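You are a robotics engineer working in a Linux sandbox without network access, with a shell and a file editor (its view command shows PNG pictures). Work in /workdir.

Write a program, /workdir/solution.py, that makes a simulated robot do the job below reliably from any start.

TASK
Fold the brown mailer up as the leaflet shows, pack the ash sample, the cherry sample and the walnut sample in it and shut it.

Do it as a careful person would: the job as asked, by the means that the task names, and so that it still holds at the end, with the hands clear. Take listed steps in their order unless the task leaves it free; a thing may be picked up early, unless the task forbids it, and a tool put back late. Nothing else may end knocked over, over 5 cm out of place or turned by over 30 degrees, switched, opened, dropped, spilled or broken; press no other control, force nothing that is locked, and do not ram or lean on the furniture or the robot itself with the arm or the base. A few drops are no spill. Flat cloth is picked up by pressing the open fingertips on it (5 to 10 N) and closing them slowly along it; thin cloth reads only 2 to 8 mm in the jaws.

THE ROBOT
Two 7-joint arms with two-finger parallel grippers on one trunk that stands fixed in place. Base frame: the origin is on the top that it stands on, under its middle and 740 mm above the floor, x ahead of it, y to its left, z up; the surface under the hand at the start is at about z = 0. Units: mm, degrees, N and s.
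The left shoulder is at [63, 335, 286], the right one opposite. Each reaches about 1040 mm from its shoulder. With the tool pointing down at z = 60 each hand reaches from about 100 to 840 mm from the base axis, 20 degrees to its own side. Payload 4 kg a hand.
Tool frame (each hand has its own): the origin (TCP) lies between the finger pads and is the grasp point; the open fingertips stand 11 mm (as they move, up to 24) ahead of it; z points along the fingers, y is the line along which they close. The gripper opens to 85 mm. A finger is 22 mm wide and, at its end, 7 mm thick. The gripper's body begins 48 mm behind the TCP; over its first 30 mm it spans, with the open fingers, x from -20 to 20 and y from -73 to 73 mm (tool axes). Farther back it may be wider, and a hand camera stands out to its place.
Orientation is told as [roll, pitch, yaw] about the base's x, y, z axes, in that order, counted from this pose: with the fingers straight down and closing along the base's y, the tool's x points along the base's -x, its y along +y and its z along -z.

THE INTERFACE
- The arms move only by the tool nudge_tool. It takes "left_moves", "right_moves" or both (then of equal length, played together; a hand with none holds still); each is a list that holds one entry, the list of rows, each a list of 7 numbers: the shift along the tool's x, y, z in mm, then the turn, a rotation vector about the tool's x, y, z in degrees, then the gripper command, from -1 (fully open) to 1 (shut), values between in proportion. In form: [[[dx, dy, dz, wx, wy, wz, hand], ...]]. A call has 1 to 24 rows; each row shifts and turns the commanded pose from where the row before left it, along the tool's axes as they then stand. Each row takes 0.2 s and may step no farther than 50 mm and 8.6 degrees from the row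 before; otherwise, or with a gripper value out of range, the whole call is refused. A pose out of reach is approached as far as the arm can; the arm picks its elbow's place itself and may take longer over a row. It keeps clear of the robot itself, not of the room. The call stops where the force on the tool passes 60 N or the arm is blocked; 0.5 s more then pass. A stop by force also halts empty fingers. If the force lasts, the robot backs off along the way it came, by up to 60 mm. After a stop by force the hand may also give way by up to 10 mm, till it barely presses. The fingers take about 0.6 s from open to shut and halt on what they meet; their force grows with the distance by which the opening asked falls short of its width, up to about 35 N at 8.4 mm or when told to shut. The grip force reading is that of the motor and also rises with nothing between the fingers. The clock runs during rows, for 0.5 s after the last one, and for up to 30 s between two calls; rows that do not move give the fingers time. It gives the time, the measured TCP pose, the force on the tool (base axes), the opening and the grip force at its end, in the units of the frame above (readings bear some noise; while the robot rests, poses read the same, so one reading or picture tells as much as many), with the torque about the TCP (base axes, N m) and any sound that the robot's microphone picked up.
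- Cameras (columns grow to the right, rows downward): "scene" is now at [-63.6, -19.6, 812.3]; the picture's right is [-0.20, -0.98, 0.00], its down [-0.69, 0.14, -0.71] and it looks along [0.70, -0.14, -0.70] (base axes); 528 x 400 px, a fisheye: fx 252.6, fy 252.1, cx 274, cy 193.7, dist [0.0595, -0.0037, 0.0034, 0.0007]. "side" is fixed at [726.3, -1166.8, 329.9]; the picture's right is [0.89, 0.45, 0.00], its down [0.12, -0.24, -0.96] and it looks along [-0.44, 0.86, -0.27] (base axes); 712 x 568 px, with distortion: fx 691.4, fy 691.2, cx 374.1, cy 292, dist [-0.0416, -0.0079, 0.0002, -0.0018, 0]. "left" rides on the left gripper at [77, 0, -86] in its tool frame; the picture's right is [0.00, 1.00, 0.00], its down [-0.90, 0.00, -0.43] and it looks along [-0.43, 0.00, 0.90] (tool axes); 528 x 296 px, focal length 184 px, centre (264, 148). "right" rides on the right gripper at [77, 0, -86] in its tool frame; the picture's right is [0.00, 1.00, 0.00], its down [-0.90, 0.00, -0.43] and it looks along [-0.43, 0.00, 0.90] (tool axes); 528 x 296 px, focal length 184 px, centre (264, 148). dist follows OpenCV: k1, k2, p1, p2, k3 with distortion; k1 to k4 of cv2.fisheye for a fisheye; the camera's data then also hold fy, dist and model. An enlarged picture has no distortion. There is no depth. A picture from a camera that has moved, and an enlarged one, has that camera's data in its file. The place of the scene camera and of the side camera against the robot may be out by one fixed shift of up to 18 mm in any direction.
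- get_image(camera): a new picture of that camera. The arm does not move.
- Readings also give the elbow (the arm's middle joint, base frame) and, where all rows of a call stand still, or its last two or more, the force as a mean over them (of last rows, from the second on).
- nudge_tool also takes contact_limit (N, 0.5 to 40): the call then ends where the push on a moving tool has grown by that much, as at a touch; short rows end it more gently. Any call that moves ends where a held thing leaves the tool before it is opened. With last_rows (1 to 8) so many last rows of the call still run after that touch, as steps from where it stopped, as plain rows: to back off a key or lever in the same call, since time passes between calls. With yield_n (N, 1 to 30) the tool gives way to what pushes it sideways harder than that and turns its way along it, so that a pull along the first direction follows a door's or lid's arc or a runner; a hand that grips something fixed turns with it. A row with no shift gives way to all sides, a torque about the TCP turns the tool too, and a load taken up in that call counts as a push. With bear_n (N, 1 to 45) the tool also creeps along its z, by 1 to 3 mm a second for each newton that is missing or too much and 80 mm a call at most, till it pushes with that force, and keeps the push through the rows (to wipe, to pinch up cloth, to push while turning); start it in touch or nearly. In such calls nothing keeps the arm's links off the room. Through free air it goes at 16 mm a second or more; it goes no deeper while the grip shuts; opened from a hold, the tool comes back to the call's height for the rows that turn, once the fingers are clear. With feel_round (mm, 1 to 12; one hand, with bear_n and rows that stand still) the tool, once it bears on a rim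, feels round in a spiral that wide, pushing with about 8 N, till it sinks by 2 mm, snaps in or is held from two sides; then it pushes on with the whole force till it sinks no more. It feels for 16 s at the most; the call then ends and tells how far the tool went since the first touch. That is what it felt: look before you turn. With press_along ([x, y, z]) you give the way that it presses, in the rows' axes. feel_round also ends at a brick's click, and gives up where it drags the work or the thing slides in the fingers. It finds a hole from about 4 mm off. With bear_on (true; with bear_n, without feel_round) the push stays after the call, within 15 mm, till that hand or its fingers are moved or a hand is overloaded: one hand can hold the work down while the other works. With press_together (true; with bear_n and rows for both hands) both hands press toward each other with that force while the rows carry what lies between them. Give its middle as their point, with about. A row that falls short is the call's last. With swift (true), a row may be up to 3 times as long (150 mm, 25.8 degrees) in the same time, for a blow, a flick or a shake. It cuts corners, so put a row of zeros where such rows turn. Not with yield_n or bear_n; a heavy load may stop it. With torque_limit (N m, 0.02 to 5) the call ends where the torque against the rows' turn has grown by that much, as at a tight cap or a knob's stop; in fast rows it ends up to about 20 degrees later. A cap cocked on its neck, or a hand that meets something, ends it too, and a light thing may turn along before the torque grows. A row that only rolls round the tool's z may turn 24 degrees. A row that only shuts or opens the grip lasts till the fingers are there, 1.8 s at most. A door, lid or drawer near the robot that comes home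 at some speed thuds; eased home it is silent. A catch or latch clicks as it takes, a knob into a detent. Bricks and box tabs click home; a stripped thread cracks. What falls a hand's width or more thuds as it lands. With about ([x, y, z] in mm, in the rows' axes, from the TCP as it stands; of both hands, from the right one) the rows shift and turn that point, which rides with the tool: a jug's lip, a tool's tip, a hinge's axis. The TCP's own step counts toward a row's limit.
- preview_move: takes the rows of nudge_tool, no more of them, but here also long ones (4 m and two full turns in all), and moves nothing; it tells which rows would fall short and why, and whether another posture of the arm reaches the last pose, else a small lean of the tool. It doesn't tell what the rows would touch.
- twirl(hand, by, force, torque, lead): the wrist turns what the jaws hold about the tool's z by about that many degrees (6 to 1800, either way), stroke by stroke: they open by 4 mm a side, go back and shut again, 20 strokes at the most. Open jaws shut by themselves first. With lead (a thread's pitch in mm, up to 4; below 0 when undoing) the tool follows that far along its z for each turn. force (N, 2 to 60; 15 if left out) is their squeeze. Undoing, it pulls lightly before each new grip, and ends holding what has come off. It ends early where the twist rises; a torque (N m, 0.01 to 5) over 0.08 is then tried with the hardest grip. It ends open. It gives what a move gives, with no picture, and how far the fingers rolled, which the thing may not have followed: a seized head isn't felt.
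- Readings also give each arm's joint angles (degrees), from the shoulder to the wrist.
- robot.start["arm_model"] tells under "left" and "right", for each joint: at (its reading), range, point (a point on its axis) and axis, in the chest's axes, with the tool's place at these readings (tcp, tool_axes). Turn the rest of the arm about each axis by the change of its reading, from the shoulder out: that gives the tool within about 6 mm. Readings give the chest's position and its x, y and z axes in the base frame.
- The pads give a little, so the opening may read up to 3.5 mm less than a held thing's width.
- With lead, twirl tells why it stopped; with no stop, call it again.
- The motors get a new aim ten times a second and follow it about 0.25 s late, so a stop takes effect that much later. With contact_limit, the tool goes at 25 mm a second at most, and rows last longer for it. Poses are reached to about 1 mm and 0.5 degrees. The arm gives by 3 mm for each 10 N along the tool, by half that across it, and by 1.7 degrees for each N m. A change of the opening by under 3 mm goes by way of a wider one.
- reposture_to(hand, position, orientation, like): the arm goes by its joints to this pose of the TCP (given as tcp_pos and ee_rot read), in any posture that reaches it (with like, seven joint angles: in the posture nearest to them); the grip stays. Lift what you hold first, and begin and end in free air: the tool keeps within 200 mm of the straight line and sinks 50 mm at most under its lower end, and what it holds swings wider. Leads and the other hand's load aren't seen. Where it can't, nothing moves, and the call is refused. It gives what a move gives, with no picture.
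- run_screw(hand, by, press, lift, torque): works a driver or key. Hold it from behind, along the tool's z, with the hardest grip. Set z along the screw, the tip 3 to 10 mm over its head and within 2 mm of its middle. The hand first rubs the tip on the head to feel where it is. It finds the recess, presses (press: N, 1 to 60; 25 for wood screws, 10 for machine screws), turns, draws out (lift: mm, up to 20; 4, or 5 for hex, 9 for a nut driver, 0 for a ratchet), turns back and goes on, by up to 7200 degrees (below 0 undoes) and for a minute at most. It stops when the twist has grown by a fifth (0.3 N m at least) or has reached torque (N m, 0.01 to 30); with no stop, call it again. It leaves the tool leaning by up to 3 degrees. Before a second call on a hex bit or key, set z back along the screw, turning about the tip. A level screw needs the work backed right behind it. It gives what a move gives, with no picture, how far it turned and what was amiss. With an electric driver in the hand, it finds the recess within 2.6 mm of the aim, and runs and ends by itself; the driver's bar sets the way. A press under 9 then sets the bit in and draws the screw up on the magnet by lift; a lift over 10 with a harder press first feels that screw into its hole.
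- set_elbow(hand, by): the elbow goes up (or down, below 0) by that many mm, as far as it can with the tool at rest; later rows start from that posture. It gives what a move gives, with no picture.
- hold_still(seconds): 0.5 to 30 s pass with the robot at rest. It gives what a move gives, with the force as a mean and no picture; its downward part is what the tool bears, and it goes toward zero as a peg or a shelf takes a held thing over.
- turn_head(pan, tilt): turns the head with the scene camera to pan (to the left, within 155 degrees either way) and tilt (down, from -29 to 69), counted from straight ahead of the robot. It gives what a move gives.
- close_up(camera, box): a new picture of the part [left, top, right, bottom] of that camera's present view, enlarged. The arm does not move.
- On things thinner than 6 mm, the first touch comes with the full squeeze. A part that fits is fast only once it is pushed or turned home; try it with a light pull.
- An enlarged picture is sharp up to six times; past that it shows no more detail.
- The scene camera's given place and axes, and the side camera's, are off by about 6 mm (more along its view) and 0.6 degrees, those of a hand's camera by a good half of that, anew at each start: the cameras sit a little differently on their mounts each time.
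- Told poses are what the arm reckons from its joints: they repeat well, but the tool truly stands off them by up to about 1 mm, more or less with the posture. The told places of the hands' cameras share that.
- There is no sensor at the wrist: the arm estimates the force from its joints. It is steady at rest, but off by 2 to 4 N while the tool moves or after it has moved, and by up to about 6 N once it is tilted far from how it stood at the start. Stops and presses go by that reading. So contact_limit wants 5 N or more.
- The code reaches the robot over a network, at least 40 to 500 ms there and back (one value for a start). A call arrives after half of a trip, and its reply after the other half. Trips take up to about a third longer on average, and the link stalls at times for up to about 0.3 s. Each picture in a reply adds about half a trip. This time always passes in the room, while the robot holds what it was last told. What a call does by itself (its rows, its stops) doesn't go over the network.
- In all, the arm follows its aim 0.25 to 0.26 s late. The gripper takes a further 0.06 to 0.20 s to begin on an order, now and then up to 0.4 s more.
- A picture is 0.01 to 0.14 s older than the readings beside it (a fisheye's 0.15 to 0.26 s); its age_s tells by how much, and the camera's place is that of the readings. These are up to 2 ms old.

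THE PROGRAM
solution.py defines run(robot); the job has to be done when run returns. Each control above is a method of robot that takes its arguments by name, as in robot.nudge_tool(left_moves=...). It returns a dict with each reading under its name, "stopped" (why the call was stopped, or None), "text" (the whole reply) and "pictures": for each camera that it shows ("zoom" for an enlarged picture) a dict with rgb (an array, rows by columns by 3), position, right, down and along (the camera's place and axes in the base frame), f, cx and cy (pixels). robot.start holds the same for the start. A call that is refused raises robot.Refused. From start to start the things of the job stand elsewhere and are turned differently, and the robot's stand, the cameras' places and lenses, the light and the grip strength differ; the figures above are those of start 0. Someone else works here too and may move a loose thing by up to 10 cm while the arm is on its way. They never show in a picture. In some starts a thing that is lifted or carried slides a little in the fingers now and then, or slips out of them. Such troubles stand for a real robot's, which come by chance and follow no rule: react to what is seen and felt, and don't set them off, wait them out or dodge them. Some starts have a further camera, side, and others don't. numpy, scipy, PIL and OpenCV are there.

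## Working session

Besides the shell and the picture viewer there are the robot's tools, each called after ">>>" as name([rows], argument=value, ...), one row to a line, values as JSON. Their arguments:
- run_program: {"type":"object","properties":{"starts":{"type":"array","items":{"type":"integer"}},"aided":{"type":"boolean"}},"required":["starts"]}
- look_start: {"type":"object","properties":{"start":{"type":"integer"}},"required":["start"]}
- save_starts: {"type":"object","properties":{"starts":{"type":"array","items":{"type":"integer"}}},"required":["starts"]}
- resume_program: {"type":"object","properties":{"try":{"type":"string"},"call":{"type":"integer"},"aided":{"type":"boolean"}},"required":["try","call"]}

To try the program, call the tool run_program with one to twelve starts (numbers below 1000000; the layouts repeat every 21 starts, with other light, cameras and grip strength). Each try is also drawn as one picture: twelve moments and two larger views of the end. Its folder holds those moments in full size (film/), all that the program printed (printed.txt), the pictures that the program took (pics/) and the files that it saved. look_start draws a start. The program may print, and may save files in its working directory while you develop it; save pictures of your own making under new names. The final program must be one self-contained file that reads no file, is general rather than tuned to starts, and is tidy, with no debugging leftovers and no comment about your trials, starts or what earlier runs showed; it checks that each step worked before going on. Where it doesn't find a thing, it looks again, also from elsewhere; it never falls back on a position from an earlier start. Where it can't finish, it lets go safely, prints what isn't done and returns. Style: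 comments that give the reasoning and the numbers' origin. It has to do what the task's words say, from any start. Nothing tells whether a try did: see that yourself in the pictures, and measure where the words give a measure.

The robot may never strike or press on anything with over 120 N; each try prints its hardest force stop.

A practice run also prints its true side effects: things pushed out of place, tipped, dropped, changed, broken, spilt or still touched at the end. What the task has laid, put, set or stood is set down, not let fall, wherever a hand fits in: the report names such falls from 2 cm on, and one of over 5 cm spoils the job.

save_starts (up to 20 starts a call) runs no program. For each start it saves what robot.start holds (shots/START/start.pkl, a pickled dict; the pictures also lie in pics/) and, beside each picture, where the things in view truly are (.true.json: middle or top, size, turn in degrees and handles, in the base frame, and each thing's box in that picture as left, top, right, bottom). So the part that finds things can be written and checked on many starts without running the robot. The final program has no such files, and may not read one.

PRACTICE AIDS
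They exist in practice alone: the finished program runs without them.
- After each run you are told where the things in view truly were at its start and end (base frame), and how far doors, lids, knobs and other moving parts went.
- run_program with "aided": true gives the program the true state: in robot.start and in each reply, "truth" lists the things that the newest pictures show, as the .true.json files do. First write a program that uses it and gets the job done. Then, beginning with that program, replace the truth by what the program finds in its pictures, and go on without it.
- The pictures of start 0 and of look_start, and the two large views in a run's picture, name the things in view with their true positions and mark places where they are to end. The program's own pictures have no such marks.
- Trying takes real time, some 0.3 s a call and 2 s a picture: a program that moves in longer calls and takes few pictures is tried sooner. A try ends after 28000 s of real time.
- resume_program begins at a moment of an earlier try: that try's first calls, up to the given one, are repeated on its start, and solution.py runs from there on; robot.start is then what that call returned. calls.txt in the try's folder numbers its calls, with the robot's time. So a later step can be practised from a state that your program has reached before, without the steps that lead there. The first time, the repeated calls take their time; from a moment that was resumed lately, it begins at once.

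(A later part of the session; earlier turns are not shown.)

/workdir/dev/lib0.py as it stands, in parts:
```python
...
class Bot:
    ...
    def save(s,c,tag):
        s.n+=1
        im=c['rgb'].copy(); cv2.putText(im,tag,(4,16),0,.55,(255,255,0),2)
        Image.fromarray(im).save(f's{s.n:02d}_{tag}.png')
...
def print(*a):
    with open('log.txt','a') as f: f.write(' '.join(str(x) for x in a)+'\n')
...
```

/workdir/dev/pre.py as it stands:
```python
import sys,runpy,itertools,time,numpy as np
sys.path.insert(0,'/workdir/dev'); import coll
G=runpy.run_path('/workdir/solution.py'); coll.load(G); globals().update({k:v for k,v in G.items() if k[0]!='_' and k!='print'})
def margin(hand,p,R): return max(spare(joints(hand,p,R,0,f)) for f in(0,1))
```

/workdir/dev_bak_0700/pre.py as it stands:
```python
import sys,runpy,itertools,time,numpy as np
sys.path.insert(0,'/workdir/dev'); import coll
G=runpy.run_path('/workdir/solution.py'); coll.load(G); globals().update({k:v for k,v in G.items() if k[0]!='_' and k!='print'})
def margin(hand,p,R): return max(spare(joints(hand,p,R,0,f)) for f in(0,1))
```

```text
truly, at the end (base frame, mm): brown mailer middle [462.0, -425.0, 2.0], turned 89.0 degrees; ash sample middle [457.0, -368.0, 11.0], turned 179.0 degrees; brown mailer inside top [458.0, -425.0, 3.0], turned 89.0 degrees; cherry sample middle [456.0, -486.0, 11.0], turned 179.0 degrees; walnut sample middle [456.0, -427.0, 11.0], turned 179.0 degrees; brown mailer right wall top middle [464.0, -325.0, 71.0], turned to 85.5 degrees (shut 90.0, open 0.0); brown mailer lid middle [455.0, -425.0, 69.0], turned to 95.4 degrees (shut 90.0, open 0.0); brown mailer right outer wall middle [464.0, -321.0, 36.0], turned to 89.6 degrees (shut 90.0, open 0.0); brown mailer right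 front ear middle [501.0, -325.0, 37.0], turned to 89.5 degrees (shut 90.0, open 0.0); brown mailer right lid wing middle [457.0, -333.0, 43.0], turned to 90.0 degrees (shut 90.0, open 0.0); leaflet middle [579.0, -107.0, 133.0], turned -49.0 degrees; brown mailer right inner wall middle [464.0, -328.0, 37.0], turned to 93.9 degrees (shut 90.0, open 0.0); brown mailer right back ear middle [428.0, -324.0, 37.0], turned to 89.5 degrees (shut 90.0, open 0.0); brown mailer left wall top middle [460.0, -525.0, 71.0], turned to 86.4 degrees (shut 90.0, open 0.0); brown mailer tuck flap middle [518.0, -426.0, 37.0], turned to 83.5 degrees (shut 90.0, open 0.0); brown mailer front wall middle [527.0, -426.0, 36.0], turned to 84.7 degrees (shut 90.0, open 0.0)
truly, parts that move: brown mailer front wall turns from 90 (shut) to 0 (open) degrees: 0 at the start, 0 to 142.9 on the way, 84.7 at the end; brown mailer right front ear turns from 90 (shut) to 0 (open) degrees: -0 at the start, -18 to 155 on the way, 89.5 at the end; brown mailer right lid wing turns from 90 (shut) to 0 (open) degrees: 0 at the start, -0.3 to 151.4 on the way, 90 at the end; brown mailer right outer wall turns from 90 (shut) to 0 (open) degrees: 0 at the start, 0 to 90.6 on the way, 89.6 at the end; brown mailer left front ear turns from 90 (shut) to 0 (open) degrees: -0 at the start, -18 to 153.4 on the way, 89.5 at the end; brown mailer right wall top turns from 90 (shut) to 0 (open) degrees: 0 at the start, -0.2 to 92 on the way, 85.5 at the end; brown mailer right inner wall turns from 90 (shut) to 0 (open) degrees: 0 at the start, -0.1 to 129.3 on the way, 93.9 at the end; brown mailer left outer wall turns from 90 (shut) to 0 (open) degrees: -0 at the start, -0 to 90.9 on the way, 89.6 at the end
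The mailer is folded, packed and shut.

start 37: the program ran to its end; ended at 818 s after 513 calls; force stops 0; side effects: none; picture: runs/062_start37/film.png
truly, at the start (base frame, mm): brown mailer middle [280.0, -393.0, 2.0], turned -73.0 degrees; ash sample middle [507.0, -560.0, 8.0], turned -16.0 degrees; brown mailer inside top [284.0, -392.0, 3.0], turned -73.0 degrees; cherry sample middle [697.0, -540.0, 8.0], turned -124.0 degrees; walnut sample middle [593.0, -491.0, 8.0], turned 156.0 degrees; leaflet middle [530.0, -57.0, 133.0], turned -41.0 degrees; brown mailer right back ear middle [408.0, -488.0, 2.0], turned to 0.0 degrees (shut 90.0, open 0.0); brown mailer right lid wing middle [497.0, -451.0, 2.0], turned to 0.0 degrees (shut 90.0, open 0.0); brown mailer right inner wall middle [342.0, -597.0, 2.0], turned to 0.0 degrees (shut 90.0, open 0.0); brown mailer right wall top middle [331.0, -562.0, 2.0], turned to 0.0 degrees (shut 90.0, open 0.0); brown mailer right outer wall middle [320.0, -526.0, 2.0], turned to 0.0 degrees (shut 90.0, open 0.0); brown mailer left lid wing middle [429.0, -225.0, 2.0], turned to 0.0 degrees (shut 90.0, open 0.0); brown mailer back wall middle [372.0, -366.0, 2.0], turned to -0.0 degrees (shut 90.0, open 0.0); brown mailer lid middle [463.0, -338.0, 2.0], turned to -0.0 degrees (shut 90.0, open 0.0); brown mailer right front ear middle [226.0, -543.0, 2.0], turned to -0.0 degrees (shut 90.0, open 0.0); brown mailer tuck flap middle [550.0, -312.0, 2.0], turned to -0.0 degrees (shut 90.0, open 0.0)
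truly, at the end (base frame, mm): brown mailer middle [459.0, -423.0, 2.0], turned 89.0 degrees; ash sample middle [455.0, -363.0, 11.0], turned -1.0 degrees; brown mailer inside top [455.0, -423.0, 3.0], turned 89.0 degrees; cherry sample middle [452.0, -483.0, 11.0], turned 179.0 degrees; walnut sample middle [453.0, -423.0, 11.0], turned 179.0 degrees; brown mailer right wall top middle [461.0, -323.0, 71.0], turned to 88.0 degrees (shut 90.0, open 0.0); brown mailer lid middle [454.0, -423.0, 69.0], turned to 94.5 degrees (shut 90.0, open 0.0); brown mailer right outer wall middle [461.0, -320.0, 36.0], turned to 89.6 degrees (shut 90.0, open 0.0); brown mailer right front ear middle [498.0, -324.0, 37.0], turned to 89.5 degrees (shut 90.0, open 0.0); brown mailer right lid wing middle [455.0, -331.0, 44.0], turned to 90.1 degrees (shut 90.0, open 0.0); brown mailer right inner wall middle [461.0, -327.0, 37.0], turned to 91.4 degrees (shut 90.0, open 0.0); brown mailer right back ear middle [425.0, -322.0, 36.0], turned to 89.5 degrees (shut 90.0, open 0.0); brown mailer left wall top middle [458.0, -523.0, 71.0], turned to 83.7 degrees (shut 90.0, open 0.0); brown mailer tuck flap middle [516.0, -424.0, 37.0], turned to 84.4 degrees (shut 90.0, open 0.0); leaflet middle [530.0, -57.0, 133.0], turned -41.0 degrees; brown mailer front wall middle [524.0, -424.0, 36.0], turned to 84.7 degrees (shut 90.0, open 0.0)
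truly, parts that move: brown mailer right back ear turns from 90 (shut) to 0 (open) degrees: 0 at the start, -61.7 to 153.8 on the way, 89.5 at the end; brown mailer right lid wing turns from 90 (shut) to 0 (open) degrees: 0 at the start, -0.1 to 152 on the way, 90.1 at the end; brown mailer right inner wall turns from 90 (shut) to 0 (open) degrees: 0 at the start, 0 to 130.4 on the way, 91.4 at the end; brown mailer right wall top turns from 90 (shut) to 0 (open) degrees: 0 at the start, 0 to 91.5 on the way, 88 at the end; brown mailer right outer wall turns from 90 (shut) to 0 (open) degrees: 0 at the start, 0 to 90.6 on the way, 89.6 at the end; brown mailer left lid wing turns from 90 (shut) to 0 (open) degrees: 0 at the start, 0 to 154.7 on the way, 91.6 at the end; brown mailer back wall turns from 90 (shut) to 0 (open) degrees: -0 at the start, -0 to 156 on the way, 86.5 at the end; brown mailer lid turns from 90 (shut) to 0 (open) degrees: -0 at the start, -77.3 to 94.5 on the way, 94.5 at the end
The mailer is folded, packed and shut.

start 38: the program ran to its end; ended at 739 s after 452 calls; force stops 0; side effects: none; picture: runs/062_start38/film.png
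truly, at the start (base frame, mm): brown mailer middle [282.0, -366.0, 2.0], turned -170.0 degrees; ash sample middle [453.0, -730.0, 8.0], turned 83.0 degrees; brown mailer inside top [282.0, -370.0, 3.0], turned -170.0 degrees; cherry sample middle [518.0, -658.0, 8.0], turned 145.0 degrees; walnut sample middle [663.0, -526.0, 8.0], turned -173.0 degrees; brown mailer tuck flap middle [333.0, -642.0, 2.0], turned to -0.0 degrees (shut 90.0, open 0.0); brown mailer left lid wing middle [432.0, -532.0, 2.0], turned to 0.0 degrees (shut 90.0, open 0.0); brown mailer lid middle [316.0, -553.0, 2.0], turned to 0.0 degrees (shut 90.0, open 0.0); leaflet middle [531.0, -78.0, 133.0], turned -41.0 degrees; brown mailer back wall middle [299.0, -460.0, 2.0], turned to -0.0 degrees (shut 90.0, open 0.0); brown mailer left back ear middle [424.0, -436.0, 2.0], turned to 0.0 degrees (shut 90.0, open 0.0); brown mailer right lid wing middle [200.0, -575.0, 2.0], turned to 0.0 degrees (shut 90.0, open 0.0); brown mailer right back ear middle [173.0, -482.0, 2.0], turned to 0.0 degrees (shut 90.0, open 0.0); brown mailer left outer wall middle [417.0, -341.0, 2.0], turned to 0.0 degrees (shut 90.0, open 0.0); brown mailer left wall top middle [455.0, -334.0, 2.0], turned to 0.0 degrees (shut 90.0, open 0.0); brown mailer left inner wall middle [491.0, -327.0, 2.0], turned to 0.0 degrees (shut 90.0, open 0.0)
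truly, at the end (base frame, mm): brown mailer middle [462.0, -425.0, 2.0], turned 89.0 degrees; ash sample middle [457.0, -367.0, 11.0], turned 179.0 degrees; brown mailer inside top [458.0, -425.0, 3.0], turned 89.0 degrees; cherry sample middle [455.0, -484.0, 11.0], turned 179.0 degrees; walnut sample middle [454.0, -426.0, 11.0], turned 178.0 degrees; brown mailer right wall top middle [464.0, -325.0, 71.0], turned to 87.7 degrees (shut 90.0, open 0.0); brown mailer lid middle [454.0, -425.0, 69.0], turned to 95.7 degrees (shut 90.0, open 0.0); brown mailer right outer wall middle [464.0, -321.0, 36.0], turned to 89.6 degrees (shut 90.0, open 0.0); brown mailer right front ear middle [501.0, -325.0, 37.0], turned to 89.5 degrees (shut 90.0, open 0.0); brown mailer right lid wing middle [456.0, -333.0, 44.0], turned to 89.9 degrees (shut 90.0, open 0.0); brown mailer right inner wall middle [464.0, -328.0, 37.0], turned to 91.7 degrees (shut 90.0, open 0.0); leaflet middle [531.0, -78.0, 133.0], turned -41.0 degrees; brown mailer right back ear middle [427.0, -324.0, 37.0], turned to 89.5 degrees (shut 90.0, open 0.0); brown mailer left wall top middle [459.0, -525.0, 71.0], turned to 84.0 degrees (shut 90.0, open 0.0); brown mailer tuck flap middle [517.0, -426.0, 38.0], turned to 83.0 degrees (shut 90.0, open 0.0); brown mailer front wall middle [526.0, -426.0, 36.0], turned to 84.7 degrees (shut 90.0, open 0.0)
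truly, parts that move: brown mailer tuck flap turns from 90 (shut) to 0 (open) degrees: -0 at the start, -0 to 101.5 on the way, 83 at the end; brown mailer left lid wing turns from 90 (shut) to 0 (open) degrees: 0 at the start, 0 to 152.2 on the way, 90.1 at the end; brown mailer lid turns from 90 (shut) to 0 (open) degrees: 0 at the start, -74.8 to 95.7 on the way, 95.7 at the end; brown mailer back wall turns from 90 (shut) to 0 (open) degrees: -0 at the start, -0 to 153 on the way, 85.1 at the end; brown mailer left back ear turns from 90 (shut) to 0 (open) degrees: 0 at the start, -51.7 to 152.1 on the way, 89.5 at the end; brown mailer right lid wing turns from 90 (shut) to 0 (open) degrees: 0 at the start, -0.4 to 151.4 on the way, 89.9 at the end; brown mailer right back ear turns from 90 (shut) to 0 (open) degrees: 0 at the start, -51.7 to 152.1 on the way, 89.5 at the end; brown mailer left outer wall turns from 90 (shut) to 0 (open) degrees: 0 at the start, -0.1 to 90.8 on the way, 89.6 at the end
The mailer is folded, packed and shut.

start 40: the program ran to its end; ended at 845 s after 500 calls; force stops 0; side effects: none; picture: runs/062_start40/film.png
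truly, at the start (base frame, mm): brown mailer middle [246.0, -436.0, 2.0], turned -28.0 degrees; ash sample middle [506.0, -748.0, 8.0], turned 8.0 degrees; brown mailer inside top [248.0, -433.0, 3.0], turned -28.0 degrees; cherry sample middle [462.0, -636.0, 8.0], turned -149.0 degrees; walnut sample middle [584.0, -410.0, 8.0], turned -108.0 degrees; brown mailer tuck flap middle [377.0, -187.0, 2.0], turned to -0.0 degrees (shut 90.0, open 0.0); brown mailer right outer wall middle [368.0, -500.0, 2.0], turned to 0.0 degrees (shut 90.0, open 0.0); brown mailer right wall top middle [402.0, -518.0, 2.0], turned to 0.0 degrees (shut 90.0, open 0.0); leaflet middle [611.0, -135.0, 133.0], turned -44.0 degrees; brown mailer right inner wall middle [435.0, -535.0, 2.0], turned to 0.0 degrees (shut 90.0, open 0.0); brown mailer right back ear middle [403.0, -411.0, 2.0], turned to 0.0 degrees (shut 90.0, open 0.0); brown mailer right front ear middle [315.0, -579.0, 2.0], turned to -0.0 degrees (shut 90.0, open 0.0); brown mailer left lid wing middle [230.0, -212.0, 2.0], turned to 0.0 degrees (shut 90.0, open 0.0); brown mailer right lid wing middle [439.0, -322.0, 2.0], turned to 0.0 degrees (shut 90.0, open 0.0); brown mailer back wall middle [291.0, -351.0, 2.0], turned to -0.0 degrees (shut 90.0, open 0.0); brown mailer lid middle [334.0, -267.0, 2.0], turned to -0.0 degrees (shut 90.0, open 0.0)
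truly, at the end (base frame, mm): brown mailer middle [460.0, -424.0, 2.0], turned 89.0 degrees; ash sample middle [458.0, -371.0, 11.0], turned -1.0 degrees; brown mailer inside top [456.0, -424.0, 3.0], turned 89.0 degrees; cherry sample middle [454.0, -477.0, 11.0], turned 178.0 degrees; walnut sample middle [459.0, -424.0, 11.0], turned -2.0 degrees; brown mailer right wall top middle [462.0, -323.0, 71.0], turned to 87.7 degrees (shut 90.0, open 0.0); brown mailer lid middle [452.0, -423.0, 68.0], turned to 97.7 degrees (shut 90.0, open 0.0); brown mailer right outer wall middle [462.0, -320.0, 36.0], turned to 89.6 degrees (shut 90.0, open 0.0); brown mailer right front ear middle [499.0, -324.0, 37.0], turned to 89.5 degrees (shut 90.0, open 0.0); brown mailer right inner wall middle [462.0, -327.0, 37.0], turned to 91.7 degrees (shut 90.0, open 0.0); brown mailer right lid wing middle [453.0, -332.0, 42.0], turned to 91.7 degrees (shut 90.0, open 0.0); brown mailer right back ear middle [425.0, -323.0, 37.0], turned to 89.5 degrees (shut 90.0, open 0.0); leaflet middle [611.0, -135.0, 133.0], turned -44.0 degrees; brown mailer left wall top middle [458.0, -524.0, 71.0], turned to 85.6 degrees (shut 90.0, open 0.0); brown mailer tuck flap middle [515.0, -425.0, 35.0], turned to 81.2 degrees (shut 90.0, open 0.0); brown mailer front wall middle [525.0, -425.0, 36.0], turned to 84.6 degrees (shut 90.0, open 0.0)
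truly, parts that move: brown mailer tuck flap turns from 90 (shut) to 0 (open) degrees: -0 at the start, -0 to 103.1 on the way, 81.2 at the end; brown mailer right outer wall turns from 90 (shut) to 0 (open) degrees: 0 at the start, 0 to 90.6 on the way, 89.6 at the end; brown mailer right wall top turns from 90 (shut) to 0 (open) degrees: 0 at the start, -0.1 to 91.3 on the way, 87.7 at the end; brown mailer right inner wall turns from 90 (shut) to 0 (open) degrees: 0 at the start, -0.1 to 129.2 on the way, 91.7 at the end; brown mailer right back ear turns from 90 (shut) to 0 (open) degrees: 0 at the start, -41.7 to 153.4 on the way, 89.5 at the end; brown mailer right front ear turns from 90 (shut) to 0 (open) degrees: -0 at the start, -19.1 to 152.3 on the way, 89.5 at the end; brown mailer left lid wing turns from 90 (shut) to 0 (open) degrees: 0 at the start, -0.3 to 152.2 on the way, 90.2 at the end; brown mailer right lid wing turns from 90 (shut) to 0 (open) degrees: 0 at the start, -0.4 to 154.4 on the way, 91.7 at the end
The mailer is folded, packed and shut.

start 41: the program ran to its end; ended at 806 s after 475 calls; force stops 0; side effects: none; picture: runs/062_start41/film.png
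truly, at the start (base frame, mm): brown mailer middle [247.0, -407.0, 2.0], turned -49.0 degrees; ash sample middle [482.0, -709.0, 8.0], turned -24.0 degrees; brown mailer inside top [250.0, -404.0, 3.0], turned -49.0 degrees; cherry sample middle [565.0, -640.0, 8.0], turned -63.0 degrees; walnut sample middle [566.0, -511.0, 8.0], turned -53.0 degrees; brown mailer right inner wall middle [387.0, -567.0, 2.0], turned to 0.0 degrees (shut 90.0, open 0.0); brown mailer right wall top middle [363.0, -539.0, 2.0], turned to 0.0 degrees (shut 90.0, open 0.0); brown mailer right outer wall middle [338.0, -511.0, 2.0], turned to 0.0 degrees (shut 90.0, open 0.0); leaflet middle [583.0, -113.0, 133.0], turned -45.0 degrees; brown mailer right front ear middle [259.0, -565.0, 2.0], turned to -0.0 degrees (shut 90.0, open 0.0); brown mailer right back ear middle [402.0, -441.0, 2.0], turned to 0.0 degrees (shut 90.0, open 0.0); brown mailer left lid wing middle [314.0, -192.0, 2.0], turned to 0.0 degrees (shut 90.0, open 0.0); brown mailer tuck flap middle [460.0, -222.0, 2.0], turned to -0.0 degrees (shut 90.0, open 0.0); brown mailer right lid wing middle [469.0, -370.0, 2.0], turned to 0.0 degrees (shut 90.0, open 0.0); brown mailer lid middle [391.0, -282.0, 2.0], turned to -0.0 degrees (shut 90.0, open 0.0); brown mailer left back ear middle [235.0, -248.0, 2.0], turned to 0.0 degrees (shut 90.0, open 0.0)
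truly, at the end (base frame, mm): brown mailer middle [461.0, -424.0, 2.0], turned 89.0 degrees; ash sample middle [456.0, -367.0, 11.0], turned -1.0 degrees; brown mailer inside top [457.0, -424.0, 3.0], turned 89.0 degrees; cherry sample middle [454.0, -482.0, 11.0], turned -1.0 degrees; walnut sample middle [456.0, -425.0, 11.0], turned -1.0 degrees; brown mailer right wall top middle [463.0, -324.0, 71.0], turned to 87.7 degrees (shut 90.0, open 0.0); brown mailer lid middle [454.0, -424.0, 70.0], turned to 94.6 degrees (shut 90.0, open 0.0); brown mailer right outer wall middle [463.0, -321.0, 36.0], turned to 89.6 degrees (shut 90.0, open 0.0); brown mailer right front ear middle [500.0, -325.0, 37.0], turned to 89.5 degrees (shut 90.0, open 0.0); brown mailer right lid wing middle [457.0, -332.0, 44.0], turned to 90.5 degrees (shut 90.0, open 0.0); leaflet middle [583.0, -113.0, 133.0], turned -45.0 degrees; brown mailer right inner wall middle [463.0, -328.0, 37.0], turned to 91.7 degrees (shut 90.0, open 0.0); brown mailer right back ear middle [427.0, -323.0, 37.0], turned to 89.5 degrees (shut 90.0, open 0.0); brown mailer left wall top middle [459.0, -524.0, 71.0], turned to 83.8 degrees (shut 90.0, open 0.0); brown mailer tuck flap middle [517.0, -425.0, 39.0], turned to 84.1 degrees (shut 90.0, open 0.0); brown mailer front wall middle [526.0, -426.0, 36.0], turned to 84.7 degrees (shut 90.0, open 0.0)
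truly, parts that move: brown mailer right inner wall turns from 90 (shut) to 0 (open) degrees: 0 at the start, -0.1 to 129.8 on the way, 91.7 at the end; brown mailer right wall top turns from 90 (shut) to 0 (open) degrees: 0 at the start, -0.1 to 91.9 on the way, 87.7 at the end; brown mailer right outer wall turns from 90 (shut) to 0 (open) degrees: 0 at the start, 0 to 90.6 on the way, 89.6 at the end; brown mailer right front ear turns from 90 (shut) to 0 (open) degrees: -0 at the start, -18.2 to 154.5 on the way, 89.5 at the end; brown mailer right back ear turns from 90 (shut) to 0 (open) degrees: 0 at the start, -52 to 153.8 on the way, 89.5 at the end; brown mailer left lid wing turns from 90 (shut) to 0 (open) degrees: 0 at the start, 0 to 152.2 on the way, 90.2 at the end; brown mailer tuck flap turns from 90 (shut) to 0 (open) degrees: -0 at the start, -0 to 101.5 on the way, 84.1 at the end; brown mailer right lid wing turns from 90 (shut) to 0 (open) degrees: 0 at the start, -0.2 to 152.3 on the way, 90.5 at the end
The mailer is folded, packed and shut.

start 22: the program ran to its end; ended at 828 s after 512 calls; force stops 0; side effects: none; picture: runs/062_start22/film.png
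truly, at the start (base frame, mm): brown mailer middle [292.0, -469.0, 2.0], turned -57.0 degrees; ash sample middle [479.0, -772.0, 8.0], turned 53.0 degrees; brown mailer inside top [295.0, -467.0, 3.0], turned -57.0 degrees; cherry sample middle [510.0, -609.0, 8.0], turned -65.0 degrees; walnut sample middle [672.0, -452.0, 8.0], turned -139.0 degrees; leaflet middle [582.0, -104.0, 133.0], turned -43.0 degrees; brown mailer right back ear middle [441.0, -523.0, 2.0], turned to 0.0 degrees (shut 90.0, open 0.0); brown mailer right lid wing middle [516.0, -462.0, 2.0], turned to 0.0 degrees (shut 90.0, open 0.0); brown mailer right outer wall middle [368.0, -584.0, 2.0], turned to 0.0 degrees (shut 90.0, open 0.0); brown mailer right wall top middle [389.0, -616.0, 2.0], turned to 0.0 degrees (shut 90.0, open 0.0); brown mailer back wall middle [372.0, -416.0, 2.0], turned to -0.0 degrees (shut 90.0, open 0.0); brown mailer right inner wall middle [409.0, -647.0, 2.0], turned to 0.0 degrees (shut 90.0, open 0.0); brown mailer lid middle [451.0, -364.0, 2.0], turned to -0.0 degrees (shut 90.0, open 0.0); brown mailer right front ear middle [283.0, -627.0, 2.0], turned to -0.0 degrees (shut 90.0, open 0.0); brown mailer tuck flap middle [527.0, -314.0, 2.0], turned to -0.0 degrees (shut 90.0, open 0.0); brown mailer left lid wing middle [387.0, -266.0, 2.0], turned to 0.0 degrees (shut 90.0, open 0.0)
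truly, at the end (base frame, mm): brown mailer middle [462.0, -425.0, 2.0], turned 89.0 degrees; ash sample middle [456.0, -368.0, 11.0], turned 1.0 degrees; brown mailer inside top [458.0, -425.0, 3.0], turned 89.0 degrees; cherry sample middle [457.0, -476.0, 11.0], turned -1.0 degrees; walnut sample middle [456.0, -424.0, 11.0], turned 180.0 degrees; brown mailer right wall top middle [463.0, -325.0, 71.0], turned to 88.5 degrees (shut 90.0, open 0.0); brown mailer lid middle [455.0, -425.0, 69.0], turned to 95.8 degrees (shut 90.0, open 0.0); brown mailer right outer wall middle [463.0, -322.0, 36.0], turned to 89.6 degrees (shut 90.0, open 0.0); brown mailer right front ear middle [500.0, -326.0, 37.0], turned to 89.5 degrees (shut 90.0, open 0.0); brown mailer right lid wing middle [456.0, -333.0, 43.0], turned to 90.2 degrees (shut 90.0, open 0.0); brown mailer right inner wall middle [463.0, -329.0, 37.0], turned to 90.9 degrees (shut 90.0, open 0.0); brown mailer right back ear middle [427.0, -325.0, 37.0], turned to 89.5 degrees (shut 90.0, open 0.0); leaflet middle [582.0, -104.0, 133.0], turned -43.0 degrees; brown mailer left wall top middle [461.0, -526.0, 71.0], turned to 84.5 degrees (shut 90.0, open 0.0); brown mailer tuck flap middle [518.0, -426.0, 36.0], turned to 83.1 degrees (shut 90.0, open 0.0); brown mailer front wall middle [527.0, -426.0, 36.0], turned to 84.7 degrees (shut 90.0, open 0.0)
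truly, parts that move: brown mailer right back ear turns from 90 (shut) to 0 (open) degrees: 0 at the start, -65.4 to 153.7 on the way, 89.5 at the end; brown mailer right lid wing turns from 90 (shut) to 0 (open) degrees: 0 at the start, -0.2 to 152.1 on the way, 90.2 at the end; brown mailer right outer wall turns from 90 (shut) to 0 (open) degrees: 0 at the start, 0 to 90.6 on the way, 89.6 at the end; brown mailer right wall top turns from 90 (shut) to 0 (open) degrees: 0 at the start, 0 to 91.9 on the way, 88.5 at the end; brown mailer back wall turns from 90 (shut) to 0 (open) degrees: -0 at the start, -0 to 157.2 on the way, 85.7 at the end; brown mailer right inner wall turns from 90 (shut) to 0 (open) degrees: 0 at the start, 0 to 130 on the way, 90.9 at the end; brown mailer lid turns from 90 (shut) to 0 (open) degrees: -0 at the start, -78.4 to 95.8 on the way, 95.8 at the end; brown mailer right front ear turns from 90 (shut) to 0 (open) degrees: -0 at the start, -18.2 to 152.7 on the way, 89.5 at the end
The mailer is folded, packed and shut.

start 25: the program ran to its end; ended at 40 s after 40 calls; force stops 0; side effects: none; picture: runs/062_start25/film.png
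truly, at the start (base frame, mm): brown mailer middle [315.0, -347.0, 2.0], turned 89.0 degrees; ash sample middle [493.0, -685.0, 8.0], turned -119.0 degrees; brown mailer inside top [311.0, -347.0, 3.0], turned 89.0 degrees; cherry sample middle [687.0, -565.0, 8.0], turned 4.0 degrees; walnut sample middle [568.0, -421.0, 8.0], turned 159.0 degrees; brown mailer left front ear middle [408.0, -476.0, 2.0], turned to -0.0 degrees (shut 90.0, open 0.0); leaflet middle [581.0, -116.0, 133.0], turned -43.0 degrees; brown mailer left outer wall middle [313.0, -485.0, 2.0], turned to 0.0 degrees (shut 90.0, open 0.0); brown mailer left wall top middle [312.0, -523.0, 2.0], turned to 0.0 degrees (shut 90.0, open 0.0); brown mailer front wall middle [411.0, -349.0, 2.0], turned to 0.0 degrees (shut 90.0, open 0.0); brown mailer left inner wall middle [311.0, -560.0, 2.0], turned to 0.0 degrees (shut 90.0, open 0.0); brown mailer right inner wall middle [319.0, -134.0, 2.0], turned to 0.0 degrees (shut 90.0, open 0.0); brown mailer right wall top middle [319.0, -171.0, 2.0], turned to 0.0 degrees (shut 90.0, open 0.0); brown mailer left back ear middle [218.0, -473.0, 2.0], turned to 0.0 degrees (shut 90.0, open 0.0); brown mailer right outer wall middle [318.0, -209.0, 2.0], turned to 0.0 degrees (shut 90.0, open 0.0); brown mailer right front ear middle [412.0, -221.0, 2.0], turned to -0.0 degrees (shut 90.0, open 0.0)
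truly, at the end (base frame, mm): brown mailer middle [315.0, -347.0, 2.0], turned 89.0 degrees; ash sample middle [493.0, -685.0, 8.0], turned -119.0 degrees; brown mailer inside top [311.0, -347.0, 3.0], turned 89.0 degrees; cherry sample middle [687.0, -565.0, 8.0], turned 4.0 degrees; walnut sample middle [568.0, -421.0, 8.0], turned 159.0 degrees; brown mailer right inner wall middle [319.0, -134.0, 2.0], turned to 0.0 degrees (shut 90.0, open 0.0); brown mailer left front ear middle [408.0, -476.0, 2.0], turned to -0.0 degrees (shut 90.0, open 0.0); brown mailer right wall top middle [319.0, -171.0, 2.0], turned to 0.0 degrees (shut 90.0, open 0.0); brown mailer front wall middle [411.0, -349.0, 2.0], turned to 0.0 degrees (shut 90.0, open 0.0); brown mailer right outer wall middle [318.0, -209.0, 2.0], turned to 0.0 degrees (shut 90.0, open 0.0); brown mailer right back ear middle [223.0, -217.0, 2.0], turned to 0.0 degrees (shut 90.0, open 0.0); brown mailer left outer wall middle [313.0, -485.0, 2.0], turned to 0.0 degrees (shut 90.0, open 0.0); brown mailer left wall top middle [312.0, -523.0, 2.0], turned to 0.0 degrees (shut 90.0, open 0.0); brown mailer right front ear middle [412.0, -221.0, 2.0], turned to -0.0 degrees (shut 90.0, open 0.0); brown mailer right lid wing middle [127.0, -225.0, 2.0], turned to 0.0 degrees (shut 90.0, open 0.0); brown mailer left inner wall middle [311.0, -560.0, 2.0], turned to 0.0 degrees (shut 90.0, open 0.0)
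truly, parts that move: brown mailer left front ear turns from 90 (shut) to 0 (open) degrees: -0 at the start, -0 to -0 on the way, -0 at the end; brown mailer left outer wall turns from 90 (shut) to 0 (open) degrees: 0 at the start, 0 to 0 on the way, 0 at the end; brown mailer left wall top turns from 90 (shut) to 0 (open) degrees: 0 at the start, 0 to 0 on the way, 0 at the end; brown mailer front wall turns from 90 (shut) to 0 (open) degrees: 0 at the start, 0 to 0 on the way, 0 at the end; brown mailer left inner wall turns from 90 (shut) to 0 (open) degrees: 0 at the start, 0 to 0 on the way, 0 at the end; brown mailer right inner wall turns from 90 (shut) to 0 (open) degrees: 0 at the start, 0 to 0 on the way, 0 at the end; brown mailer right wall top turns from 90 (shut) to 0 (open) degrees: 0 at the start, 0 to 0 on the way, 0 at the end; brown mailer left back ear turns from 90 (shut) to 0 (open) degrees: 0 at the start, 0 to 0 on the way, 0 at the end
Stopped: the ash sample is nowhere to be seen. Not done: bringing the blank into place; raising the front and back walls; closing the sides; packing the samples; bending the lid's wings; shutting the lid.
```

```bash
cd /workdir && ls runs/062_start25 runs/062_start25/pics && cat runs/062_start25/calls.txt | cut -c1-200
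```

```text
runs/062_start25:
calls.txt
film
film.png
pics
printed.txt
solution.py

runs/062_start25/pics:
000_left.json
000_left.png
000_right.json
000_right.png
000_scene.json
000_scene.png
000_side.json
000_side.png
002_scene.json
002_scene.png
009_zoom.json
009_zoom.png
010_left.json
010_left.png
011_right.json
011_right.png
012_right.json
012_right.png
014_zoom.json
014_zoom.png
015_left.json
015_left.png
016_right.json
016_right.png
017_right.json
017_right.png
020_zoom.json
020_zoom.png
021_left.json
021_left.png
022_right.json
022_right.png
023_right.json
023_right.png
024_left.json
024_left.png
027_right.json
027_right.png
028_zoom.json
028_zoom.png
029_zoom.json
029_zoom.png
032_right.json
032_right.png
033_zoom.json
033_zoom.png
034_zoom.json
034_zoom.png
036_right.json
036_right.png
037_zoom.json
037_zoom.png
038_zoom.json
038_zoom.png
1 1.5 s turn_head
2 1.6 s get_image
3 2.3 s nudge_tool
4 9.5 s reposture_to
5 18.1 s reposture_to
6 18.9 s nudge_tool
7 18.9 s close_up
8 19.1 s get_image
9 19.1 s get_image
10 19.9 s get_image
11 22.5 s nudge_tool
12 22.5 s close_up
13 22.6 s get_image
14 22.7 s get_image
15 22.9 s get_image
16 25.5 s nudge_tool
17 25.5 s close_up
18 25.6 s get_image
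19 25.7 s get_image
20 25.9 s get_image
21 26.0 s get_image
22 26.9 s nudge_tool
23 27.7 s nudge_tool
24 27.8 s get_image
25 27.8 s close_up
26 28.0 s close_up
27 30.5 s nudge_tool
28 30.5 s get_image
29 30.6 s close_up
30 30.8 s close_up
31 33.5 s nudge_tool
32 33.5 s get_image
33 33.6 s close_up
34 33.8 s close_up
35 34.6 s nudge_tool
36 36.2 s nudge_tool
37 37.0 s nudge_tool
38 37.7 s nudge_tool
39 39.3 s nudge_tool
40 40.1 s nudge_tool
```

View /workdir/runs/062_start25/film.png

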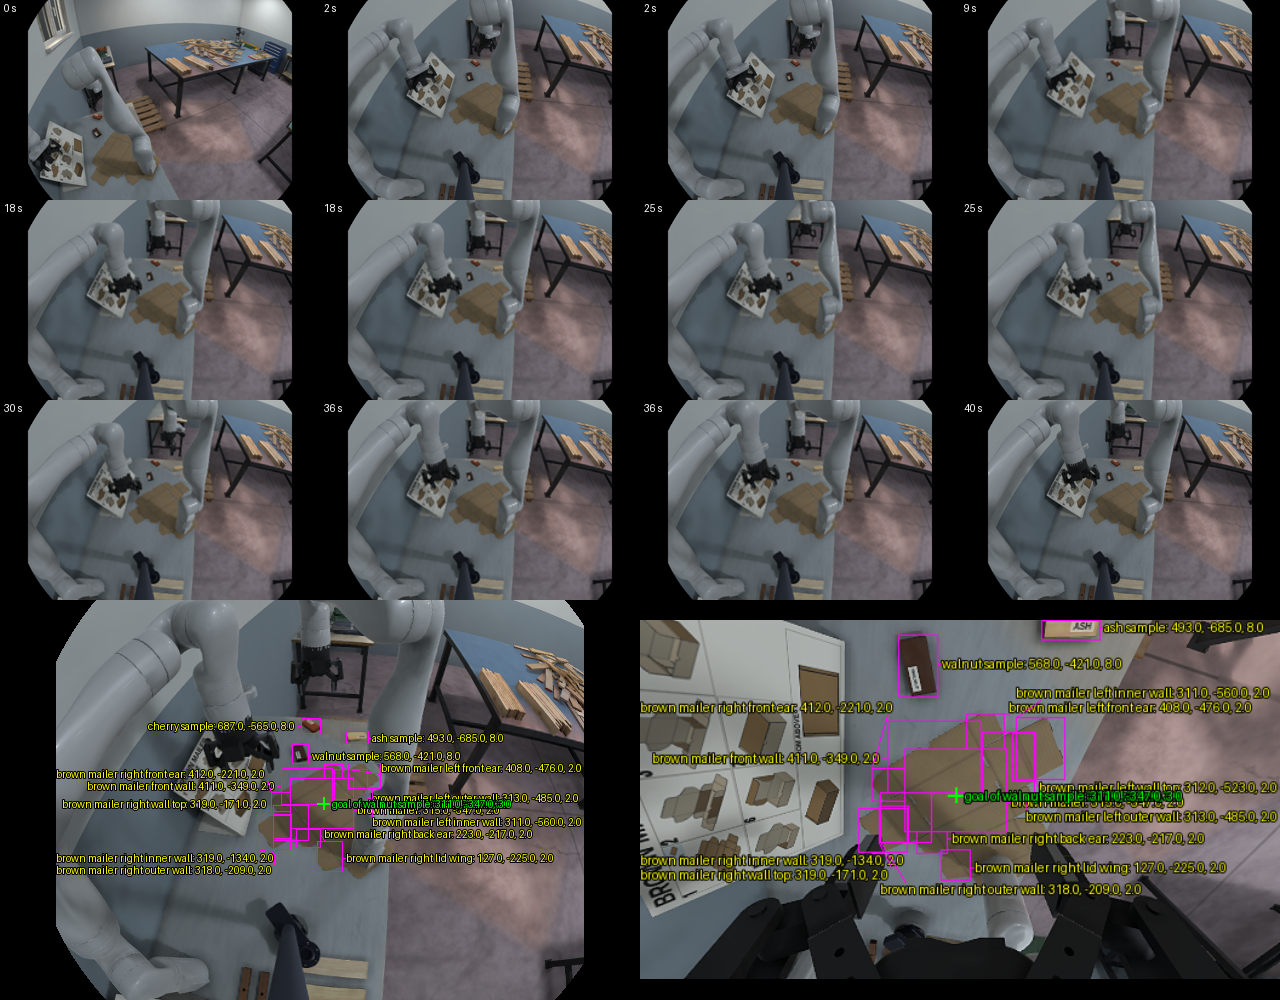

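View /workdir/runs/062_start20/film.png

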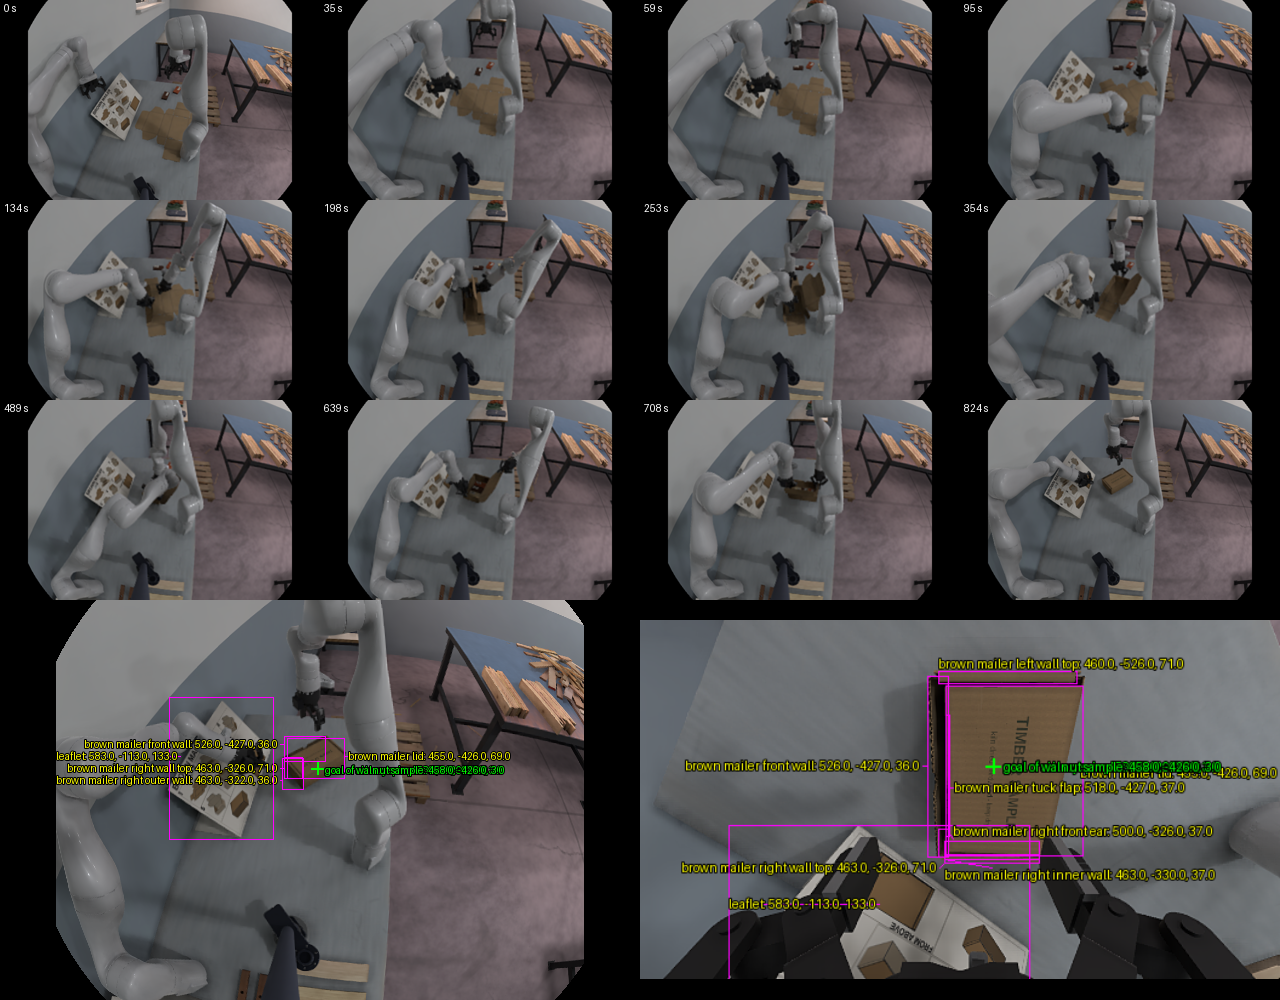

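```bash
cd /workdir && python3 - <<'EOF'
from PIL import Image
d='runs/062_start25/pics/'
n=['012_right','017_right','023_right','024_left','028_zoom','029_zoom','034_zoom','038_zoom']
ims=[Image.open(d+k+'.png').convert('RGB') for k in n]
print([i.size for i in ims])
W=Image.new('RGB',(528*3,400*3))
for k,i in enumerate(ims):
    i.thumbnail((528,400)); W.paste(i,(528*(k%3),400*(k//3)))
W.save('/tmp/m25.png')
EOF
cat dev/replay.py; ls *.py; ls shots | wc -l
```

```text
[(528, 296), (528, 296), (528, 296), (528, 296), (528, 528), (528, 296), (528, 296), (528, 296)]
import pickle,glob,os,cv2
exec(open('/workdir/dev/pre.py').read())
class FR:
    pose=Rig.pose; width=Rig.width
class Rep(Eyes):
    def __init__(s):
        s.B,s.angles,s.samples,s.table=None,{},{},Table()
        s.fixes={c:np.zeros(6) for c in CAMERAS}; s.known=np.diag(np.repeat([12,.7,3.5,.4,3.5,.4],3)**-2.)
    def load(s,f):
        s.d=pickle.load(open(f,'rb')); s.truth=s.d['truth']; s.vs=[]
        for p in s.d['pics']:
            r=FR(); r.now=p['now']; s.rig=r; pic=dict(p['pic'],rgb=cv2.imdecode(np.frombuffer(p['png'],np.uint8),1))
            v=View(pic,p['camera'],s.mount(p['camera'])[1],robot_spheres(r),s.fixes,s.table); v.rgb=pic['rgb']; s.vs.append(v)
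    def view(s,camera,points=None,margin=0):
        c=[v for v in s.vs if v.camera==camera and v.usable]
        return c[-1:] if points is not None else c[:1]
    def true(s):
        t=s.truth['brown mailer']; return Frame(t['centre'],t['yaw'])
NAMES={'front':'front wall','back':'back wall','lid':'lid','tuck':'tuck flap'}
for sd,n in((1,'right'),(-1,'left')):
    for a,b in(('front ear','front ear'),('back ear','back ear'),('wing','lid wing'),('outer','outer wall'),('top','wall top'),('inner','inner wall')): NAMES[a,sd]=n+' '+b
def tang(truth): return {k:truth['brown mailer '+n]['now'] for k,n in NAMES.items() if 'brown mailer '+n in truth}
def draw(e,slabs,tag=''):
    out=[]
    for v in e.vs:
        im=v.rgb.copy(); im[v.seen<.5]//=2
        m=silhouette(slabs,v.pixels,v.size); cv2.drawContours(im,cv2.findContours(m,cv2.RETR_LIST,cv2.CHAIN_APPROX_NONE)[0],-1,(0,255,0),1)
        k=300/im.shape[0]; im=cv2.resize(im,None,fx=k,fy=k,interpolation=cv2.INTER_AREA); cv2.putText(im,tag+' '+v.camera,(3,14),0,.5,(255,255,0),1); out.append(im)
    return np.hstack(out)
def sheet(rows,f='/workdir/pics/sheet.png'):
    W=max(r.shape[1] for r in rows); cv2.imwrite(f,np.vstack([np.pad(r,((0,0),(0,W-r.shape[1]),(0,0))) for r in rows])[...,::-1])
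dry.py
fin.py
sh.py
show_truth.py
solution.py
20
```

View /tmp/m25.png

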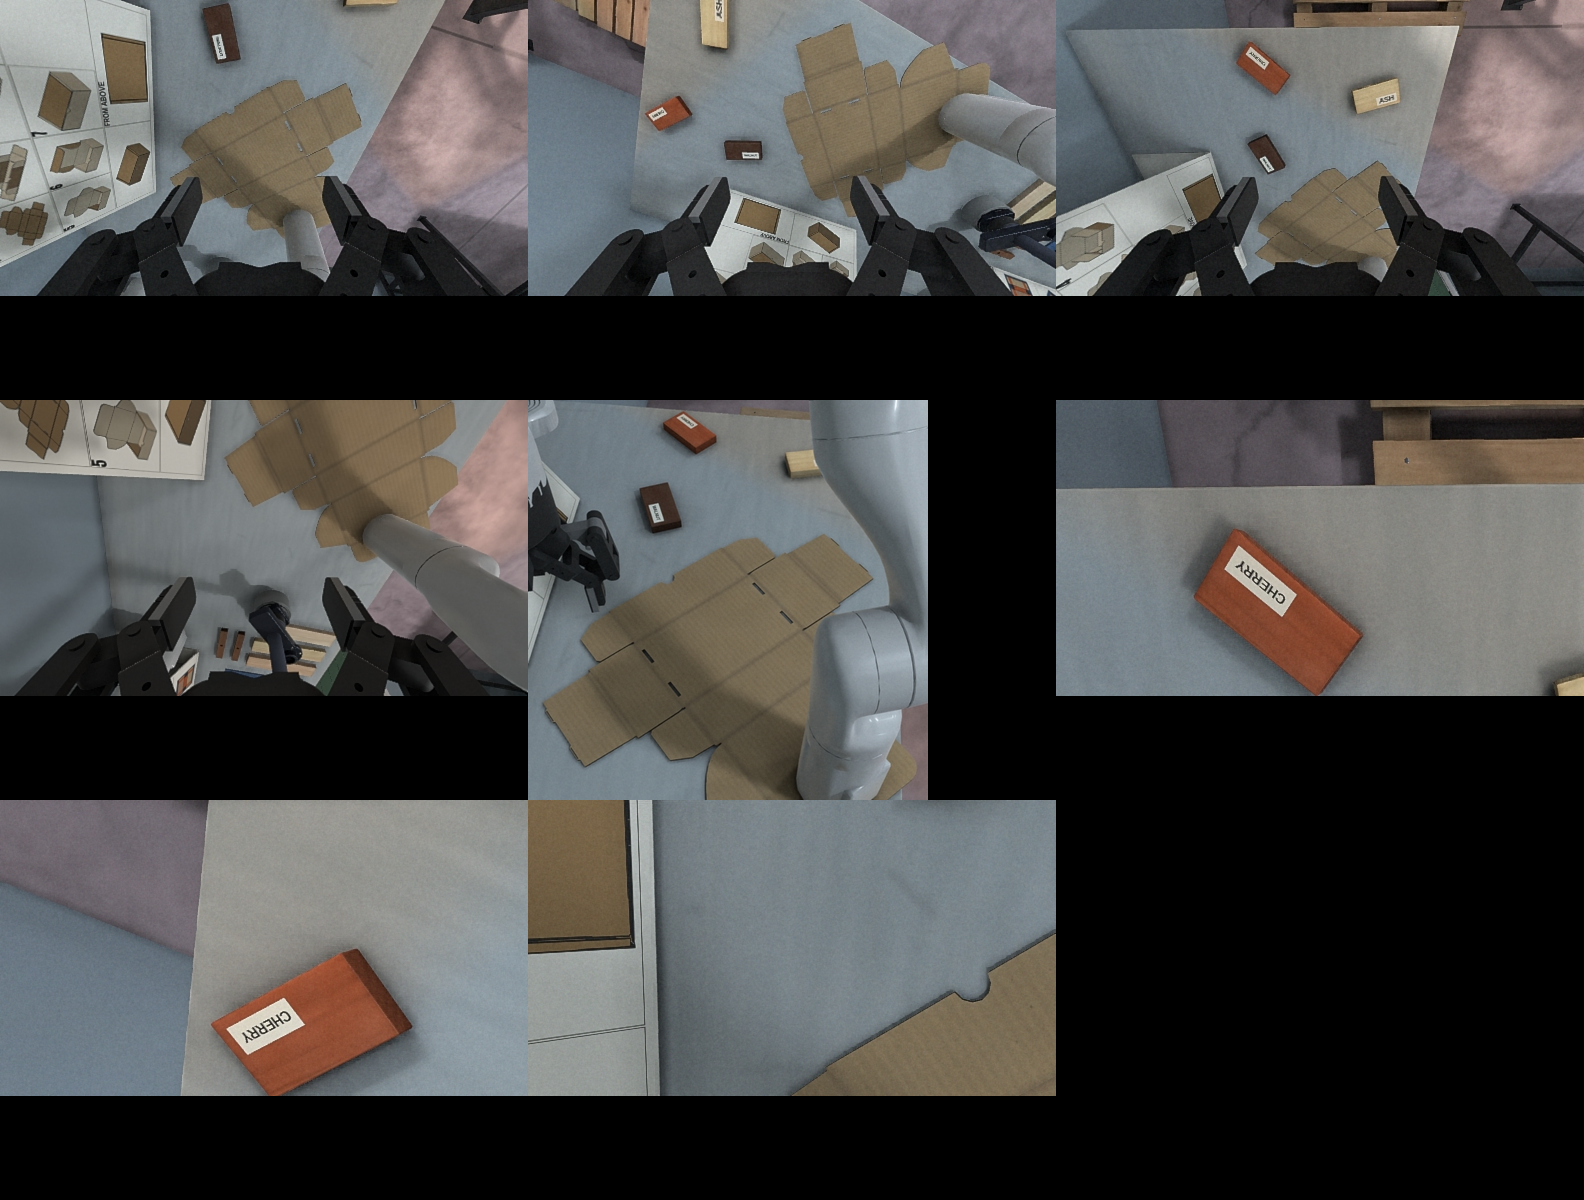

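>>> save_starts(starts=[100,101,102,103,104,105,106,107,108,109,110,111,112,113,114,115,116,117,118,119])

```text
shots/100: start.pkl, pics/000_scene.true.json, pics/000_right.true.json, pics/000_left.true.json, pics/000_side.true.json
shots/101: start.pkl, pics/000_scene.true.json, pics/000_right.true.json, pics/000_left.true.json, pics/000_side.true.json
shots/102: start.pkl, pics/000_scene.true.json, pics/000_right.true.json, pics/000_left.true.json, pics/000_side.true.json
shots/103: start.pkl, pics/000_scene.true.json, pics/000_right.true.json, pics/000_left.true.json, pics/000_side.true.json
shots/104: start.pkl, pics/000_scene.true.json, pics/000_right.true.json, pics/000_left.true.json, pics/000_side.true.json
shots/105: start.pkl, pics/000_scene.true.json, pics/000_right.true.json, pics/000_left.true.json, pics/000_side.true.json
shots/106: start.pkl, pics/000_scene.true.json, pics/000_right.true.json, pics/000_left.true.json, pics/000_side.true.json
shots/107: start.pkl, pics/000_scene.true.json, pics/000_right.true.json, pics/000_left.true.json, pics/000_side.true.json
shots/108: start.pkl, pics/000_scene.true.json, pics/000_right.true.json, pics/000_left.true.json, pics/000_side.true.json
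shots/109: start.pkl, pics/000_scene.true.json, pics/000_right.true.json, pics/000_left.true.json, pics/000_side.true.json
shots/110: start.pkl, pics/000_scene.true.json, pics/000_right.true.json, pics/000_left.true.json, pics/000_side.true.json
shots/111: start.pkl, pics/000_scene.true.json, pics/000_right.true.json, pics/000_left.true.json, pics/000_side.true.json
shots/112: start.pkl, pics/000_scene.true.json, pics/000_right.true.json, pics/000_left.true.json, pics/000_side.true.json
shots/113: start.pkl, pics/000_scene.true.json, pics/000_right.true.json, pics/000_left.true.json, pics/000_side.true.json
shots/114: start.pkl, pics/000_scene.true.json, pics/000_right.true.json, pics/000_left.true.json, pics/000_side.true.json
shots/115: start.pkl, pics/000_scene.true.json, pics/000_right.true.json, pics/000_left.true.json, pics/000_side.true.json
shots/116: start.pkl, pics/000_scene.true.json, pics/000_right.true.json, pics/000_left.true.json, pics/000_side.true.json
shots/117: start.pkl, pics/000_scene.true.json, pics/000_right.true.json, pics/000_left.true.json, pics/000_side.true.json
shots/118: start.pkl, pics/000_scene.true.json, pics/000_right.true.json, pics/000_left.true.json, pics/000_side.true.json
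shots/119: start.pkl, pics/000_scene.true.json, pics/000_right.true.json, pics/000_left.true.json, pics/000_side.true.json
```

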